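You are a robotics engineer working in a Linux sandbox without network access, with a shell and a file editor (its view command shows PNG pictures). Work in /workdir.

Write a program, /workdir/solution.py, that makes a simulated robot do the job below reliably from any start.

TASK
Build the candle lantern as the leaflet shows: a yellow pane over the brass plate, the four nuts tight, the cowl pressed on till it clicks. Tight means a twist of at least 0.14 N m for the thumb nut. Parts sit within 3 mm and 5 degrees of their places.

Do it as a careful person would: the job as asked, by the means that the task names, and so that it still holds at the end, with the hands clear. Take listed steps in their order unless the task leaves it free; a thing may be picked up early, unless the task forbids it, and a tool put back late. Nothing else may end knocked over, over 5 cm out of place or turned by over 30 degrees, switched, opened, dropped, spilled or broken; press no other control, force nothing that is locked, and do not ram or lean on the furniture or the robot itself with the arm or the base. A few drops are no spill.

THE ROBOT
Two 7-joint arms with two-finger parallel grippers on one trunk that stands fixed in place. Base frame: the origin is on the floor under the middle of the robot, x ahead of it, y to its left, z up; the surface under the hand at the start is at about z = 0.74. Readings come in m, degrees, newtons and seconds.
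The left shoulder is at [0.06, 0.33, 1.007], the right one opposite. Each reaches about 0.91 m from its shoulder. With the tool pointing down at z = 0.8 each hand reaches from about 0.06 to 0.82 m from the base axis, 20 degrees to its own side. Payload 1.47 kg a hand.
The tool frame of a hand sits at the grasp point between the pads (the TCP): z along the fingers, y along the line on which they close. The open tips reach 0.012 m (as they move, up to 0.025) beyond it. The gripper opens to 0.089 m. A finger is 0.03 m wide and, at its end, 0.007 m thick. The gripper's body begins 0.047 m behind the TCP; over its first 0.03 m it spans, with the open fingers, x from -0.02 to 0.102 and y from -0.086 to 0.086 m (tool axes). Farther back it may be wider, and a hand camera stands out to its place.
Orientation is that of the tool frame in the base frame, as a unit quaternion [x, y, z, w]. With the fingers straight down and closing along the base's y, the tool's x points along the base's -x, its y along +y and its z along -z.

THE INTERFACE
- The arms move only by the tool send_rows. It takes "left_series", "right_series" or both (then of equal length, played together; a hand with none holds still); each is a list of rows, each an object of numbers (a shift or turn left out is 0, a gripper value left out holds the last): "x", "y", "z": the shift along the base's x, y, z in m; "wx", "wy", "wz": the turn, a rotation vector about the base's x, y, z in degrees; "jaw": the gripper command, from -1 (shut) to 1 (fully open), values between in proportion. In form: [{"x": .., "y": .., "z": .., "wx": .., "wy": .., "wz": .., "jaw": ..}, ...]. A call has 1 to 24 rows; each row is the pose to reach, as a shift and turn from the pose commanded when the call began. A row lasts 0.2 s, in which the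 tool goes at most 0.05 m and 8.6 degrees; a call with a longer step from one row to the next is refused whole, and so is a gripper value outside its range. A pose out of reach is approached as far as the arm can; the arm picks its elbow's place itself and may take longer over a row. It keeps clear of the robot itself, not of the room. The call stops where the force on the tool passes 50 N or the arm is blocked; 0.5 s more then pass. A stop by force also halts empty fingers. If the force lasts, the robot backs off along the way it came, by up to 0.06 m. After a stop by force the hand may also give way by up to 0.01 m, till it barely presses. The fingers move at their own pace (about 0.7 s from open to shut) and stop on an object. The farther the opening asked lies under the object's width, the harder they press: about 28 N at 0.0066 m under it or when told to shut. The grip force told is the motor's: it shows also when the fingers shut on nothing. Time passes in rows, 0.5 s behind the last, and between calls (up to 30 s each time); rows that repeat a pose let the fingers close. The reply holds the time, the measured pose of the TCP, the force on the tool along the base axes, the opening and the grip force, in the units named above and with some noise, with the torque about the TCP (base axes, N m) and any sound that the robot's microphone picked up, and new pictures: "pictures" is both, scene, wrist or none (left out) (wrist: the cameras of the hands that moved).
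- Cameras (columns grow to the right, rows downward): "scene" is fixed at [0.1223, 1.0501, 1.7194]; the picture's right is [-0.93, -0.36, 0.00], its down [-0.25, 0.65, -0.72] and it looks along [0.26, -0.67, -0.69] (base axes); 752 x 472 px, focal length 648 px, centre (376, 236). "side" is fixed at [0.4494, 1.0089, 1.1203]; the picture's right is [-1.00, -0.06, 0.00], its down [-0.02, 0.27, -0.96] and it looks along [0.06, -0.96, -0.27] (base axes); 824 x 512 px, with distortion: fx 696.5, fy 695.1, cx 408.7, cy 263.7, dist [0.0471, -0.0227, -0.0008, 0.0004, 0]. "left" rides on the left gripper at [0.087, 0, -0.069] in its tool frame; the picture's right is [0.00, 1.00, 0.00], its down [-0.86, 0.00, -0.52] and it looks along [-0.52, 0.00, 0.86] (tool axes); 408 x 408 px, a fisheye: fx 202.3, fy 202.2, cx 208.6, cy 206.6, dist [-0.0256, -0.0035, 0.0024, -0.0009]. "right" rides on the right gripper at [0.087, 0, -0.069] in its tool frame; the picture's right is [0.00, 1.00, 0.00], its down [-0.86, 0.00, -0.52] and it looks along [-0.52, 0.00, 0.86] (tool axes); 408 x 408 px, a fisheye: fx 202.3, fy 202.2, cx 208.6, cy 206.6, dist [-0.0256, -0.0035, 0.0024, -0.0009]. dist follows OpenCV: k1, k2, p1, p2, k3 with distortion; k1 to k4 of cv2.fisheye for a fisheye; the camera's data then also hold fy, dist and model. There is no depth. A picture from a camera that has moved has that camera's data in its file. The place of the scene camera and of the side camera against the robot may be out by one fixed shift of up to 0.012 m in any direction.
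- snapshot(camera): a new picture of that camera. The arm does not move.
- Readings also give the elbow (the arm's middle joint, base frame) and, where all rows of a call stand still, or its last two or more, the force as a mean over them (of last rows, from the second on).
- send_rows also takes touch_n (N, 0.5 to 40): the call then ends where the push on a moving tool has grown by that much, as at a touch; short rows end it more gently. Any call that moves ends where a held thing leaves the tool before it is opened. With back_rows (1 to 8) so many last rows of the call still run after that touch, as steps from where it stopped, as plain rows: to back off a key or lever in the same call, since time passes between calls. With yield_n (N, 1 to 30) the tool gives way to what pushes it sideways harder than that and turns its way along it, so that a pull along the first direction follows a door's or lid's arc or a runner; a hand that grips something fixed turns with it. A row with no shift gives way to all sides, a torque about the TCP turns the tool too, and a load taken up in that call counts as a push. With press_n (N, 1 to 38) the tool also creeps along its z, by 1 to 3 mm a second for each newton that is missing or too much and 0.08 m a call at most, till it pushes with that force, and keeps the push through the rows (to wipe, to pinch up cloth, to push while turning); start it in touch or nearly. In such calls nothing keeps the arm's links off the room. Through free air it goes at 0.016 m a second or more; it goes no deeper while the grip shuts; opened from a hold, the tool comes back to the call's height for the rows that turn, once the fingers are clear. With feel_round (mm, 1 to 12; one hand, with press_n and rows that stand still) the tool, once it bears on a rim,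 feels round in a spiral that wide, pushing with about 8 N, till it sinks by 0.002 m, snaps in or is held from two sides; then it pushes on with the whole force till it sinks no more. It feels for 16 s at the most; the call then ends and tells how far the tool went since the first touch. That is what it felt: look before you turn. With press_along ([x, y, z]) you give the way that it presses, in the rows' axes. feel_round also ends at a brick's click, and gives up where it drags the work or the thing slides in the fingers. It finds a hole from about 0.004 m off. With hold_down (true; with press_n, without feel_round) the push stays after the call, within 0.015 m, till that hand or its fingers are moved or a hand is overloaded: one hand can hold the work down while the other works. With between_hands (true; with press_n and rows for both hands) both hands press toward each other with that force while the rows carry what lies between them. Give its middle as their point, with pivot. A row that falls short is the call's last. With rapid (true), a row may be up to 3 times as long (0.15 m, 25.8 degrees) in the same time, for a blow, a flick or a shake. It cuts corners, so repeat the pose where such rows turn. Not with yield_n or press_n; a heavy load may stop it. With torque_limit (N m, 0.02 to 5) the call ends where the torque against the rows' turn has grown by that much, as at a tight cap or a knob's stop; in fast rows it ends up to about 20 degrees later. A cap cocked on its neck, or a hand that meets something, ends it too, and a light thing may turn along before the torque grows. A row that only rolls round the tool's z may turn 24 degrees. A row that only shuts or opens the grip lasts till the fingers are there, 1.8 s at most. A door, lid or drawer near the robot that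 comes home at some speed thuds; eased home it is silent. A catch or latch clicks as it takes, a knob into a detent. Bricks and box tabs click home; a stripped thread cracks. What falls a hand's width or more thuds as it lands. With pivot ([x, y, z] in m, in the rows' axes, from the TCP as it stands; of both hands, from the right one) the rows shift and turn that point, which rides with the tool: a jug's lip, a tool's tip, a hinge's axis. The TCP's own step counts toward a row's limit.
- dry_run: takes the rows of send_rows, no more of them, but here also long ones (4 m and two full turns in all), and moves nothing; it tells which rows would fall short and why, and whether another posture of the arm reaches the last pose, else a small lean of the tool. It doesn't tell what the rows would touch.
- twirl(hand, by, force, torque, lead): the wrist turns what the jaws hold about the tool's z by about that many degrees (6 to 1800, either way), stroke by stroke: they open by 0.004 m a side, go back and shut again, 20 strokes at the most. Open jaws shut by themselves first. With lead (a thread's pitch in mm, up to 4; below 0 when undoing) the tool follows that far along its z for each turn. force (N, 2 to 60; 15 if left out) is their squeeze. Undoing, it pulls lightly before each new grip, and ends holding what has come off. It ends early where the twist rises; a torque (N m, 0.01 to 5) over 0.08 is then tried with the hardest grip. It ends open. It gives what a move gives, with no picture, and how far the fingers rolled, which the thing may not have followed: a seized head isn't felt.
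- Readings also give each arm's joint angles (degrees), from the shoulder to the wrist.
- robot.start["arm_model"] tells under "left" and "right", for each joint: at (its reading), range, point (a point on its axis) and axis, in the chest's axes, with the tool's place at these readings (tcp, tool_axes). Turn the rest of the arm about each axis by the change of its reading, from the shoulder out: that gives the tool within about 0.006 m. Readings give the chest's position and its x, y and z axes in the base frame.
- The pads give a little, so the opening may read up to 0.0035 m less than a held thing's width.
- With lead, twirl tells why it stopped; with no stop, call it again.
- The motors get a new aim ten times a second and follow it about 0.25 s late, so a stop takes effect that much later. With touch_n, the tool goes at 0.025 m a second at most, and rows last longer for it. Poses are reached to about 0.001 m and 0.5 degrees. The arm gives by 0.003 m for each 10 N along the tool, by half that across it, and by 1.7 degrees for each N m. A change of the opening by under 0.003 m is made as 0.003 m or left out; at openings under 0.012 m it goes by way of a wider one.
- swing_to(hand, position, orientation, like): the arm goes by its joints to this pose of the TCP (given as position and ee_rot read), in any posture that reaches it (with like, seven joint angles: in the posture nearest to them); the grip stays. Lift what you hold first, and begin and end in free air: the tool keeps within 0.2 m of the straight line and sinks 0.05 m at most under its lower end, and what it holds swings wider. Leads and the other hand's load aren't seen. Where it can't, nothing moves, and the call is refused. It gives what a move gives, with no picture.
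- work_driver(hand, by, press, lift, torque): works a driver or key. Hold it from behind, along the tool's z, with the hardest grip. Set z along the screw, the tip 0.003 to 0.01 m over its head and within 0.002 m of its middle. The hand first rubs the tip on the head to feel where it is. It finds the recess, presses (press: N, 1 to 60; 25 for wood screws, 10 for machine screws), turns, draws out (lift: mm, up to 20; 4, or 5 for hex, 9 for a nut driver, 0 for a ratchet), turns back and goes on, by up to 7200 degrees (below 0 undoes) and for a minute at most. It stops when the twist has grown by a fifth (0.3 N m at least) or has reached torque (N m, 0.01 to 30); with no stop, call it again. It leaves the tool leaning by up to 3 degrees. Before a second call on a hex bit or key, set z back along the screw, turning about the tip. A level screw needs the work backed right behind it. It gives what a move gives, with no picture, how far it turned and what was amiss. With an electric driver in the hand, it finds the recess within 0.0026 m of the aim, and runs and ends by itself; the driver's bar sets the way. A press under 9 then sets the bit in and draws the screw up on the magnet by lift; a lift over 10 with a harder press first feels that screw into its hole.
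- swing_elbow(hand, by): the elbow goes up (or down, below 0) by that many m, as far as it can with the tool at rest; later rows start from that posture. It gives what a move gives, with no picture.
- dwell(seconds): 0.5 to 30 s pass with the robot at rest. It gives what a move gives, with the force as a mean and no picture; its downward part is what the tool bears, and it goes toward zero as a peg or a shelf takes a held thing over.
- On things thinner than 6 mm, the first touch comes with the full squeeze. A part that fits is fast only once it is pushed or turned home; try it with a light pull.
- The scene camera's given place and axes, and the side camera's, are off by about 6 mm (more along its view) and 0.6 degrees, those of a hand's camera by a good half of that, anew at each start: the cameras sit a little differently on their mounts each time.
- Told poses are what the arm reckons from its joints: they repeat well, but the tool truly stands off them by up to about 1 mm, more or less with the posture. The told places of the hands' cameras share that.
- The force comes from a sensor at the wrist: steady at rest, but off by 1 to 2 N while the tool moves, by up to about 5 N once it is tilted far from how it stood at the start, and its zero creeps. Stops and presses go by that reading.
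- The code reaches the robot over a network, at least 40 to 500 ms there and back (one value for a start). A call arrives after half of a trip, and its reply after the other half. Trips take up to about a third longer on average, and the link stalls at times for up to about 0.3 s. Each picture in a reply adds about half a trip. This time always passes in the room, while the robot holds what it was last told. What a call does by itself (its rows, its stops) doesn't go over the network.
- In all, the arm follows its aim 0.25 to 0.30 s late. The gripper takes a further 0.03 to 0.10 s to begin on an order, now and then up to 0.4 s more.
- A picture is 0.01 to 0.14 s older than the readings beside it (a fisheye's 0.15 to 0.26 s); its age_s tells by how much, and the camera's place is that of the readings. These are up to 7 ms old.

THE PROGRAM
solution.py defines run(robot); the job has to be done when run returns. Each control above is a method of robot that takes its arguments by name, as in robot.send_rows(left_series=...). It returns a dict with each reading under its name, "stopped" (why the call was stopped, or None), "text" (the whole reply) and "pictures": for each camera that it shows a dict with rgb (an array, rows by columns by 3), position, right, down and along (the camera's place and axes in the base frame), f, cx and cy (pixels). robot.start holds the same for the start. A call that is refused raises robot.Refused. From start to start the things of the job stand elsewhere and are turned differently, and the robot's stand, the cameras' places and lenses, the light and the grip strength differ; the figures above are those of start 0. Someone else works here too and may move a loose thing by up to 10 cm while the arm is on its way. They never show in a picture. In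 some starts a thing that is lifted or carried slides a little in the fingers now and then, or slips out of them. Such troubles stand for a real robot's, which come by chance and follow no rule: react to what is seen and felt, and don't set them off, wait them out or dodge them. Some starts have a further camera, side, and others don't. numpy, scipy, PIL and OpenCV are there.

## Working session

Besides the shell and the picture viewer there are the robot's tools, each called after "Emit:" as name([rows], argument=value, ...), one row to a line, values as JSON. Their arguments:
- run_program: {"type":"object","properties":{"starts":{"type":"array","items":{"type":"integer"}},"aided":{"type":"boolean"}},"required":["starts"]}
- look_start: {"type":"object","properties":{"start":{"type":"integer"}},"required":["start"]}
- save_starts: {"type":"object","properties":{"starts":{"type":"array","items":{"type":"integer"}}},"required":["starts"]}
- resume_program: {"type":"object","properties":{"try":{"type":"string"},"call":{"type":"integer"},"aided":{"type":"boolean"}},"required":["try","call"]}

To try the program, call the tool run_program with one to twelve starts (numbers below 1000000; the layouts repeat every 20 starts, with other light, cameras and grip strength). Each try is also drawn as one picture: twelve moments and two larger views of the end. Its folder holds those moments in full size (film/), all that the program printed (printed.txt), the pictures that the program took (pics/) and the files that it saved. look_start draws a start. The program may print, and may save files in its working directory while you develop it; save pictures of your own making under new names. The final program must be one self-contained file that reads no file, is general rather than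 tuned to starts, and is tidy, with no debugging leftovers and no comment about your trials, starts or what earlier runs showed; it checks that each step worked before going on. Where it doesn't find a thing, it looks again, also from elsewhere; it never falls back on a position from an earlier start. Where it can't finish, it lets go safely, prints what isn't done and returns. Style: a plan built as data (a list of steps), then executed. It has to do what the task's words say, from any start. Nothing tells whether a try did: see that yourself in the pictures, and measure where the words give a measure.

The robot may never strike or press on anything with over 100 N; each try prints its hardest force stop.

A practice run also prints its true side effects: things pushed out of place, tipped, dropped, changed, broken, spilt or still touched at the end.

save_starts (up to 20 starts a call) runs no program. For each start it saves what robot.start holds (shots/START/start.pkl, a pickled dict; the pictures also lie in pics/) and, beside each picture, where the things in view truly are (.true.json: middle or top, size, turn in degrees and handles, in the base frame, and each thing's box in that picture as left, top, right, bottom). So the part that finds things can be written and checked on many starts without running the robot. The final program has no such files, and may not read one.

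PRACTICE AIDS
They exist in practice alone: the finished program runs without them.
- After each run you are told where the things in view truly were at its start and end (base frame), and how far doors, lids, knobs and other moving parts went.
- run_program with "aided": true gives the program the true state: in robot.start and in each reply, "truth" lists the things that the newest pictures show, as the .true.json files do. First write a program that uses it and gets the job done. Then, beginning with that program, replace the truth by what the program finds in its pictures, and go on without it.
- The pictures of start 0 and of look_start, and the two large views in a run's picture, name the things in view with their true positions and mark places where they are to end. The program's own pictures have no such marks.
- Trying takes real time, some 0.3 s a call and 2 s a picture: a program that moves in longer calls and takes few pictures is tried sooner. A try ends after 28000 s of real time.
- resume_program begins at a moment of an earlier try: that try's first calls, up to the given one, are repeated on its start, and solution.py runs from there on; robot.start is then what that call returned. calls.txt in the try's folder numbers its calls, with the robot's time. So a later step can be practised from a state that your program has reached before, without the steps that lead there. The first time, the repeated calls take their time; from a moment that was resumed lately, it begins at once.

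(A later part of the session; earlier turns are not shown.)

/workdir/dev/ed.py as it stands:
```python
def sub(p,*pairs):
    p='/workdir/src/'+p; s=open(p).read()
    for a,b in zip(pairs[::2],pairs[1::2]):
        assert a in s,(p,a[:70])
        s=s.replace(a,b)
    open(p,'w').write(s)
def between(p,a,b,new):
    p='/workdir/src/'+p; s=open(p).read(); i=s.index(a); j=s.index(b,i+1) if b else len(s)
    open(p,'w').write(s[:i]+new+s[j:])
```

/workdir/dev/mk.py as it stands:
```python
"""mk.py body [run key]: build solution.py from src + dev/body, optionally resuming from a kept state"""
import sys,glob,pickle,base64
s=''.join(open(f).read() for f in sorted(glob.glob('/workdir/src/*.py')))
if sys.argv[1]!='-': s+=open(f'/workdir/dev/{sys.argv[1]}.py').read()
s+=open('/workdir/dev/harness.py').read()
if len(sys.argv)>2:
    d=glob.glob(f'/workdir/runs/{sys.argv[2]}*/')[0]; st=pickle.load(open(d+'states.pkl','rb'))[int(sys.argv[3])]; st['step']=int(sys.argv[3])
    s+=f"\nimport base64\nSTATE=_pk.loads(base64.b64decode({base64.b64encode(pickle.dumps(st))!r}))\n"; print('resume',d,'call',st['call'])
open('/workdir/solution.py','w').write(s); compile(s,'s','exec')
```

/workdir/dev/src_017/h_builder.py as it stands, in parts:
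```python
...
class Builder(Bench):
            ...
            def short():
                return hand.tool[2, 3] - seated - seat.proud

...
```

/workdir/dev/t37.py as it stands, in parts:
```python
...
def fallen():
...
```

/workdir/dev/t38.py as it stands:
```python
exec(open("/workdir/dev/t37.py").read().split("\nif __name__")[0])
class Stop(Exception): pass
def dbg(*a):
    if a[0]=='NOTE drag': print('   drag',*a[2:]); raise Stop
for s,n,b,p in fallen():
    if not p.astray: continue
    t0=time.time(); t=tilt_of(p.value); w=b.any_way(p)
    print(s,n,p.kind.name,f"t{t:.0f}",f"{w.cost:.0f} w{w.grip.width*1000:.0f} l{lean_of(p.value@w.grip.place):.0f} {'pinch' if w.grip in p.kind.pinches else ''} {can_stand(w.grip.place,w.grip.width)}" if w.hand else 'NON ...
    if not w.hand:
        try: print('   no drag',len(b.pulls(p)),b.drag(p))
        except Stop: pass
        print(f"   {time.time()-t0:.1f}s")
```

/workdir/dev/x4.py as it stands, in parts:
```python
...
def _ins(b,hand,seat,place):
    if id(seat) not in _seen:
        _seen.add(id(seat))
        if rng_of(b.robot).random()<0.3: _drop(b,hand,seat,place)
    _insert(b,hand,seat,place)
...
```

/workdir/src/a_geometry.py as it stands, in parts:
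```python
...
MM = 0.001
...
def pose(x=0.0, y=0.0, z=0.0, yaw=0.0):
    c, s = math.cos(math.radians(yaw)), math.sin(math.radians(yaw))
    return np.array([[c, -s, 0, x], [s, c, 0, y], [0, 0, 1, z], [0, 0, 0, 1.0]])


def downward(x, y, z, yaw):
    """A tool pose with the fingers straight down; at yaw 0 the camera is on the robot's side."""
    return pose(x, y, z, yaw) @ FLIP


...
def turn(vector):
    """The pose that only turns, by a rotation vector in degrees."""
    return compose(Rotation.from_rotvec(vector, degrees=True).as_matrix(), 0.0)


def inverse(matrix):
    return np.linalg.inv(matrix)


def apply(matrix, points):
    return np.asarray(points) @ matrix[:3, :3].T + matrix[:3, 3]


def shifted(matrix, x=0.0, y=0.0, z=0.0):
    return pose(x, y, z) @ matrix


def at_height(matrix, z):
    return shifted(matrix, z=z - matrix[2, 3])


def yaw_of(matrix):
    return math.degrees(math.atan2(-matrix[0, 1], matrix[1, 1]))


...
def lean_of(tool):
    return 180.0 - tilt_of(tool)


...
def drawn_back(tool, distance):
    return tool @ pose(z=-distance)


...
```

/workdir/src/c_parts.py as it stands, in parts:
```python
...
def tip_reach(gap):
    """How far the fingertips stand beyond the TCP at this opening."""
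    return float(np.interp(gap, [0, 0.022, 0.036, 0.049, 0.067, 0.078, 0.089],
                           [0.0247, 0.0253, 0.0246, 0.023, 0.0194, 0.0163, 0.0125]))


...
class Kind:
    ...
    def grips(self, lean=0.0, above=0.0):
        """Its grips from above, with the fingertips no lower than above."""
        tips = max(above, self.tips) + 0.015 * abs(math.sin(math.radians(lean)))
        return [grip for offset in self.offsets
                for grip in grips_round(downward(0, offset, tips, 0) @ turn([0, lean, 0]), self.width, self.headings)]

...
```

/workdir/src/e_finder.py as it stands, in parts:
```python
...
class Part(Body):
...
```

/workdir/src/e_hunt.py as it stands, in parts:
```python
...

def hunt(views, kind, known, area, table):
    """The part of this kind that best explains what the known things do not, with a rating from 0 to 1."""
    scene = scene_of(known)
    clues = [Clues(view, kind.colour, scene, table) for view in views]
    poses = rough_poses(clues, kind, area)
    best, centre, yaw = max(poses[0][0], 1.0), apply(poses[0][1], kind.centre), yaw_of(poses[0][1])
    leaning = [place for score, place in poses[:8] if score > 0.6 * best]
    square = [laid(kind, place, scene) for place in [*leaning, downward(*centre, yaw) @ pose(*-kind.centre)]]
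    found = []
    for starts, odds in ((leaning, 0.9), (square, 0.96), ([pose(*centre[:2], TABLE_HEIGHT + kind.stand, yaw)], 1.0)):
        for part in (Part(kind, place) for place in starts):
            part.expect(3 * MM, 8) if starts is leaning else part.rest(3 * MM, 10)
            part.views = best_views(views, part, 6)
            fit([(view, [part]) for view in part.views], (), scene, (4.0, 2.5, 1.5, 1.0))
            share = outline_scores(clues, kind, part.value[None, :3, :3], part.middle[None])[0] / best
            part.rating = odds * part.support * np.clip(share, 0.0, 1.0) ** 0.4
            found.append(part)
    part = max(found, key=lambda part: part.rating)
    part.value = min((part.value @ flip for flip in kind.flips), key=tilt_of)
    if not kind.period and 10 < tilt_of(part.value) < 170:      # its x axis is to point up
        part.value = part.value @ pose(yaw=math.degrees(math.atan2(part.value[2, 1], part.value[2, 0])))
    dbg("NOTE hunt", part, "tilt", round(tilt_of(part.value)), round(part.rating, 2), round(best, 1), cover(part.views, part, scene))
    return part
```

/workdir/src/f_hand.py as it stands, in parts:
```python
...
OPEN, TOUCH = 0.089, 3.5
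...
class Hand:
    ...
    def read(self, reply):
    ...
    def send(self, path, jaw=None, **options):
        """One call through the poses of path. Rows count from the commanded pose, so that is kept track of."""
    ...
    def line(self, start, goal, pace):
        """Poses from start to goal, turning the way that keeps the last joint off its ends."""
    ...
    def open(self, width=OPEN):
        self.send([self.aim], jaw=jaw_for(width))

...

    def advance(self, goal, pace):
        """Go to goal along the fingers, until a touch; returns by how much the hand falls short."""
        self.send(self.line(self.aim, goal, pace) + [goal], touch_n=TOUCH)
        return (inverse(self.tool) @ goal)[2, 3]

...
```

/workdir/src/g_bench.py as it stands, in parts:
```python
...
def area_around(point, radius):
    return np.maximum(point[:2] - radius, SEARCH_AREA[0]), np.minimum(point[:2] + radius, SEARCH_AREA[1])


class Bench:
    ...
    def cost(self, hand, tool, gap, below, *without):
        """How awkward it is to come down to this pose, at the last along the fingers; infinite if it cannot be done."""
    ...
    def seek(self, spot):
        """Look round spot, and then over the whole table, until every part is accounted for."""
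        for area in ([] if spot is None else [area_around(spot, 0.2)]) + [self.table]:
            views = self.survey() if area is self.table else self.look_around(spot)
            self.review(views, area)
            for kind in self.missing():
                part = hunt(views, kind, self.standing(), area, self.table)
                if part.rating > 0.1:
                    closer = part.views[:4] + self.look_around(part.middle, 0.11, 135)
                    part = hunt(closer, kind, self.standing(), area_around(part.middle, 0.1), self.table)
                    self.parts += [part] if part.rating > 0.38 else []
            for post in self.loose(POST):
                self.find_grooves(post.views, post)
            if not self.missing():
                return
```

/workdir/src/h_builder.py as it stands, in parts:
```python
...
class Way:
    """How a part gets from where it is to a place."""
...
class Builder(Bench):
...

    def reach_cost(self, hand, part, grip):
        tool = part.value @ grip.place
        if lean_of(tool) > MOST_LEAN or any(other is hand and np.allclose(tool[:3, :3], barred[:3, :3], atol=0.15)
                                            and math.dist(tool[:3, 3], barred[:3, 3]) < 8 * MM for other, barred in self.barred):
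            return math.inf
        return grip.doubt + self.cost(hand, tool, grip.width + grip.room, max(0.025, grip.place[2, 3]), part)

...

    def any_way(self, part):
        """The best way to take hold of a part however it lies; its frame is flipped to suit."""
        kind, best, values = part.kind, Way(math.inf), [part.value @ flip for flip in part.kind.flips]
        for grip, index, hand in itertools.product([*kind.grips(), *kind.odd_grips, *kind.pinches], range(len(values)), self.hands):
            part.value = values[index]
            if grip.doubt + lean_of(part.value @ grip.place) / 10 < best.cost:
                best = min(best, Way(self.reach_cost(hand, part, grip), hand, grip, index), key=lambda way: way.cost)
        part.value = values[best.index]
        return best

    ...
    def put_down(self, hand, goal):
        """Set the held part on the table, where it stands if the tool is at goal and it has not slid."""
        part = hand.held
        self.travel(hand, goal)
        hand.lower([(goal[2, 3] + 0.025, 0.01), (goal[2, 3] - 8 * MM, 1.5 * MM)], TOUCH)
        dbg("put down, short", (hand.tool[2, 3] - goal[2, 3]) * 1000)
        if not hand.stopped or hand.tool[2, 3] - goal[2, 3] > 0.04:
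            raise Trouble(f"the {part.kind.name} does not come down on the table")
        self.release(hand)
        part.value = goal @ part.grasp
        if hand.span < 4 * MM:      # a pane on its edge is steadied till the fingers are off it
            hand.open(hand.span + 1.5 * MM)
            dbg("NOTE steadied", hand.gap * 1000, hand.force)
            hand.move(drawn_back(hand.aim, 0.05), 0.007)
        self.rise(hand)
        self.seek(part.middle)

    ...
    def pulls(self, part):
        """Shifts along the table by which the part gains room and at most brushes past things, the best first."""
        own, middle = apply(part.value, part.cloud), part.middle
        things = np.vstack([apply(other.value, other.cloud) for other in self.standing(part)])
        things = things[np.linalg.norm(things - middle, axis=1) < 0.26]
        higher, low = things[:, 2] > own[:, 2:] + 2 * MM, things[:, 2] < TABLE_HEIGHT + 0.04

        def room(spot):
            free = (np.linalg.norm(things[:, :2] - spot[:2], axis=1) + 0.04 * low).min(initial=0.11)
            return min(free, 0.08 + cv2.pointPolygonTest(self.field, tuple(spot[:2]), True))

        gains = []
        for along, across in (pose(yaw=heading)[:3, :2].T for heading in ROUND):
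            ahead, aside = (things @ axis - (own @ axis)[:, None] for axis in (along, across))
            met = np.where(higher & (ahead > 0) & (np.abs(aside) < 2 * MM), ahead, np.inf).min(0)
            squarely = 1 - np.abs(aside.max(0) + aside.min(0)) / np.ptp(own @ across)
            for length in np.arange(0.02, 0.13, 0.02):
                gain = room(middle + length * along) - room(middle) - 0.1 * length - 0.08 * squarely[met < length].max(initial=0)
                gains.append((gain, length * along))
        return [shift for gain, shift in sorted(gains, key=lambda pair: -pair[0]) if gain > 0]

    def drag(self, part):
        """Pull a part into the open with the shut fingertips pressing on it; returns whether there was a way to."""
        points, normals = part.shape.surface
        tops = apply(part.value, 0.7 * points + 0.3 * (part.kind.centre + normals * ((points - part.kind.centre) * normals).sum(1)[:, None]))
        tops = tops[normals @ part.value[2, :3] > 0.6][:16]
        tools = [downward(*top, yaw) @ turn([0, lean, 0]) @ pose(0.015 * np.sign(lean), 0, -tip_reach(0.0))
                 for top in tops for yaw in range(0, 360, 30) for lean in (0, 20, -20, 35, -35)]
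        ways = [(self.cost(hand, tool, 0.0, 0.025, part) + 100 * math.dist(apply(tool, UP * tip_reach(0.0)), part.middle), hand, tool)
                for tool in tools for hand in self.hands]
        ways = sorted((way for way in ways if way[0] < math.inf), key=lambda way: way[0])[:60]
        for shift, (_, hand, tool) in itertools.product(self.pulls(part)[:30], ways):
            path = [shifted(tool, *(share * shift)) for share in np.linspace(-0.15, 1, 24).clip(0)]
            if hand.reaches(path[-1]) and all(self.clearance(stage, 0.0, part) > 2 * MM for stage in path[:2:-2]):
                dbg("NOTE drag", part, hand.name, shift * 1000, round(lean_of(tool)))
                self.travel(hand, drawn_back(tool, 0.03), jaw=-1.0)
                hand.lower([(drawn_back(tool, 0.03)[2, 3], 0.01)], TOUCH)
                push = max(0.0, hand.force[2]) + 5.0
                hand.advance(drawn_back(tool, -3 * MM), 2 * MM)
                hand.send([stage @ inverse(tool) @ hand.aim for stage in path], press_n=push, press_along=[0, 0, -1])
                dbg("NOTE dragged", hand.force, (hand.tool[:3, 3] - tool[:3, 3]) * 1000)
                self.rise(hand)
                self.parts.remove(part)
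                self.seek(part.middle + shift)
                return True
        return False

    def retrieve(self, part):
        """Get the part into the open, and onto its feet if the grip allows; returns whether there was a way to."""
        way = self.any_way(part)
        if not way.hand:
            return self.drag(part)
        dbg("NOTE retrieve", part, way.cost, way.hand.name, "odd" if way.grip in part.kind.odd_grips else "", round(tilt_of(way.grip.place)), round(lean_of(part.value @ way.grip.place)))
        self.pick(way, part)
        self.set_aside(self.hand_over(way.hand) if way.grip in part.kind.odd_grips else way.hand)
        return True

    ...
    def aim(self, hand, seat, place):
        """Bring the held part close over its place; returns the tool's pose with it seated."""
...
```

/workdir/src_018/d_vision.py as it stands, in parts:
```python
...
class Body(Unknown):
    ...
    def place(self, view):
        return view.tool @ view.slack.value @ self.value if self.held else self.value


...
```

View /workdir/dev/a.png

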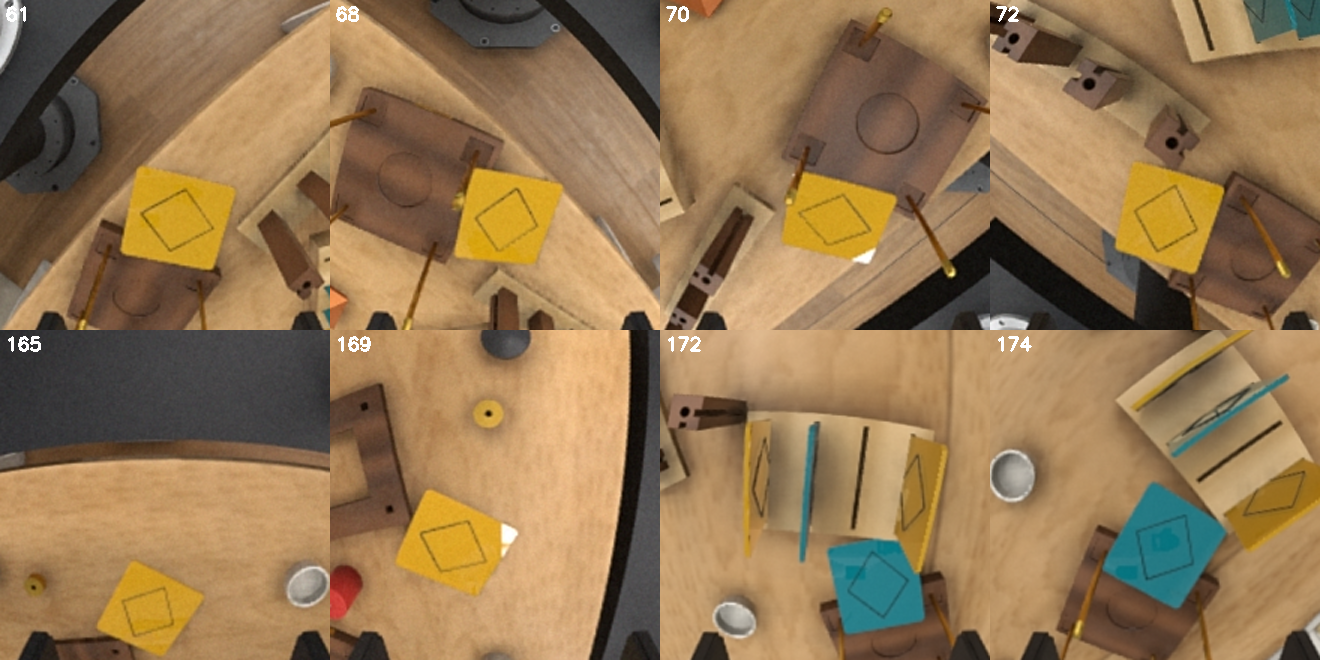

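```bash
cd /workdir && cat > /tmp/e.py <<'E'
exec(open('/workdir/dev/ed.py').read())
sub('e_hunt.py',"def hunt(views, kind, known, area, table):","def hunt(views, kind, known, area, table, hints=()):",
"leaning = [place for score, place in poses[:8] if score > 0.6 * best]","leaning = [*hints, *(place for score, place in poses[:8] if score > 0.6 * best)]")
sub('g_bench.py',"area_around(part.middle, 0.1), self.table)","area_around(part.middle, 0.1), self.table, [part.value])")
between('f_hand.py',"    def advance",None,'''    def creep(self, path, touch):
        """Follow the path until a touch."""
        for first in range(0, len(path), 23):
            self.send(path[first:first + 23] + path[-1:] * (len(path) <= first + 23), touch_n=touch)
            if self.stopped:
                return

    def advance(self, goal, pace):
        """Go to goal along the fingers, until a touch; returns by how much the hand falls short."""
        self.creep(self.line(self.aim, goal, pace), TOUCH)
        return (inverse(self.tool) @ goal)[2, 3]

    def lower(self, legs, touch):
        """Go straight down until a touch; legs lists (height of the TCP to reach, length of a row)."""
        heights = [self.aim[2, 3]]
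        for height, pace in legs:
            if height < heights[-1]:
                heights += list(np.linspace(heights[-1], height, math.ceil((heights[-1] - height) / pace) + 1)[1:])
        self.creep([at_height(self.aim, height) for height in heights[1:] or heights], touch)
''')
sub('h_builder.py',"hand.open(hand.span + 1.5 * MM)","hand.open(hand.span + 3 * MM)",
'''            for length in np.arange(0.02, 0.13, 0.02):
                gain = room(middle + length * along) - room(middle) - 0.1 * length - 0.08 * squarely[met < length].max(initial=0)
                gains.append((gain, length * along))
''','''            for length in np.arange(0.02, 0.17, 0.02):
                gain = room(middle + length * along) - room(middle) - 0.1 * length - 0.08 * squarely[met < length].max(initial=0)
                if gain > -0.03:
                    there = Part(part.kind, shifted(part.value, *(length * along)))
                    gains.append((gain + 0.3 / max(6.0, self.any_way(there, part.kind.odd_grips, part).cost), length * along))
''',
"things = things[np.linalg.norm(things - middle, axis=1) < 0.26]","things = things[np.linalg.norm(things - middle, axis=1) < 0.28]",
"    def reach_cost(self, hand, part, grip):","    def reach_cost(self, hand, part, grip, *without):",
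"max(0.025, grip.place[2, 3]), part)","max(0.025, grip.place[2, 3]), part, *without)",
'''    def any_way(self, part):
        """The best way to take hold of a part however it lies; its frame is flipped to suit."""
        kind, best, values = part.kind, Way(math.inf), [part.value @ flip for flip in part.kind.flips]
        for grip, index, hand in itertools.product([*kind.grips(), *kind.odd_grips, *kind.pinches], range(len(values)), self.hands):''',
'''    def any_way(self, part, grips, *without):
        """The best of these ways to take hold of a part, however it lies; its frame is flipped to suit."""
        best, values = Way(math.inf), [part.value @ flip for flip in part.kind.flips]
        for grip, index, hand in itertools.product([*part.kind.grips(), *grips], range(len(values)), self.hands):''',
"Way(self.reach_cost(hand, part, grip), hand, grip, index)","Way(self.reach_cost(hand, part, grip, *without), hand, grip, index)",
"way = self.any_way(part)\n","way = self.any_way(part, [*part.kind.odd_grips, *part.kind.pinches])\n",
'''                hand.advance(drawn_back(tool, -3 * MM), 2 * MM)
                hand.send([stage @ inverse(tool) @ hand.aim for stage in path], press_n=push, press_along=[0, 0, -1])
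''','''                if not hand.stopped and hand.advance(drawn_back(tool, -3 * MM), 2 * MM) < 0.012:
                    hand.send([stage @ inverse(tool) @ hand.aim for stage in path], press_n=push, press_along=[0, 0, -1])
''')
E
python /tmp/e.py; sed -i 's/b.any_way(p)/b.any_way(p,[*p.kind.odd_grips,*p.kind.pinches])/' dev/t38.py; python dev/t38.py | grep -A2 NONE; sed -i 's/_drop(b,hand,seat,place)$/_drop(b,hand,seat,place,0.4)/' dev/x4.py; python dev/mk.py x4
```

```text
66 204 yellow pane t89 NONE 0.1s
   no drag 4 False
   3.2s
66 228 yellow pane t77 NONE 0.2s
   drag right [-154.55  -41.41    0.  ] 0
   4.0s
--
67 196 yellow pane t86 NONE 0.1s
   drag left [51.96 30.    0.  ] 0
   1.7s
67 218 teal pane t79 NONE 0.2s
   drag left [57.96 15.53  0.  ] 0
   1.7s
--
68 349 nut t90 NONE 0.1s
   drag left [  80.   -138.56    0.  ] 20
   7.0s
```

```bash
cd /workdir && cat > /tmp/q.py <<'E'
exec(open("/workdir/dev/t37.py").read().split("\nif __name__")[0])
for s,n,b,part in fallen():
    if (s,n)!=(66,204): continue
    print([(x*1000).round() for x in b.pulls(part)])
    points, normals = part.shape.surface
    tops = apply(part.value, 0.7 * points + 0.3 * (part.kind.centre + normals * ((points - part.kind.centre) * normals).sum(1)[:, None]))
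    tops = tops[normals @ part.value[2, :3] > 0.6][:16]
    tools = [downward(*top, yaw) @ turn([0, lean, 0]) @ pose(0.015 * np.sign(lean), 0, -tip_reach(0.0)) for top in tops for yaw in range(0, 360, 30) for lean in (0, 20, -20, 35, -35)]
    W=[(b.cost(h,t,0.0,0.025,part),h.name,round(yaw_of(t)),round(lean_of(t)),((t[:3,3]-part.middle)*1000).round()) for t in tools for h in b.hands]
    print([w for w in W if w[0]<999][:8])
E
python /tmp/q.py
```

```text
[array([-155.,  -41.,    0.]), array([-135.,  -36.,    0.]), array([-116.,  -31.,    0.]), array([87., 50.,  0.])]
[(np.float64(2.3854570411673), 'left', 120, 0, array([-17.,  -3.,  28.])), (np.float64(3.590945621308295), 'right', 120, 0, array([-17.,  -3.,  28.])), (np.float64(8.184455040890057), 'left', 120, 0, array([ 2., 13., 30.])), (np.float64(10.556067072831492), 'right', 120, 0, array([ 2., 13., 30.])), (np.float64(7.532900711422588), 'left', -60, 0, array([ 2., 13., 30.])), (np.float64(7.445847341993792), 'right', -60, 0, array([ 2., 13., 30.])), (np.float64(4.21044429010264), 'left', 120, 0, array([ 5.,  5., 27.])), (np.float64(6.412262351924026), 'right', 120, 0, array([ 5.,  5., 27.]))]
```

```bash
cd /workdir && cat > /tmp/e.py <<'E'
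exec(open('/workdir/dev/ed.py').read())
sub('h_builder.py','''        for shift, (_, hand, tool) in itertools.product(self.pulls(part)[:30], ways):
''','''        shifts = self.pulls(part)[:16]
        for shift, (_, hand, tool) in itertools.product(shifts + [0.4 * shift for shift in shifts], ways):
''')
E
python /tmp/e.py; python dev/t38.py | grep -A2 "204.*NONE"; python dev/mk.py x4
```

```text
66 204 yellow pane t89 NONE 0.1s
   no drag 4 False
   3.4s
```

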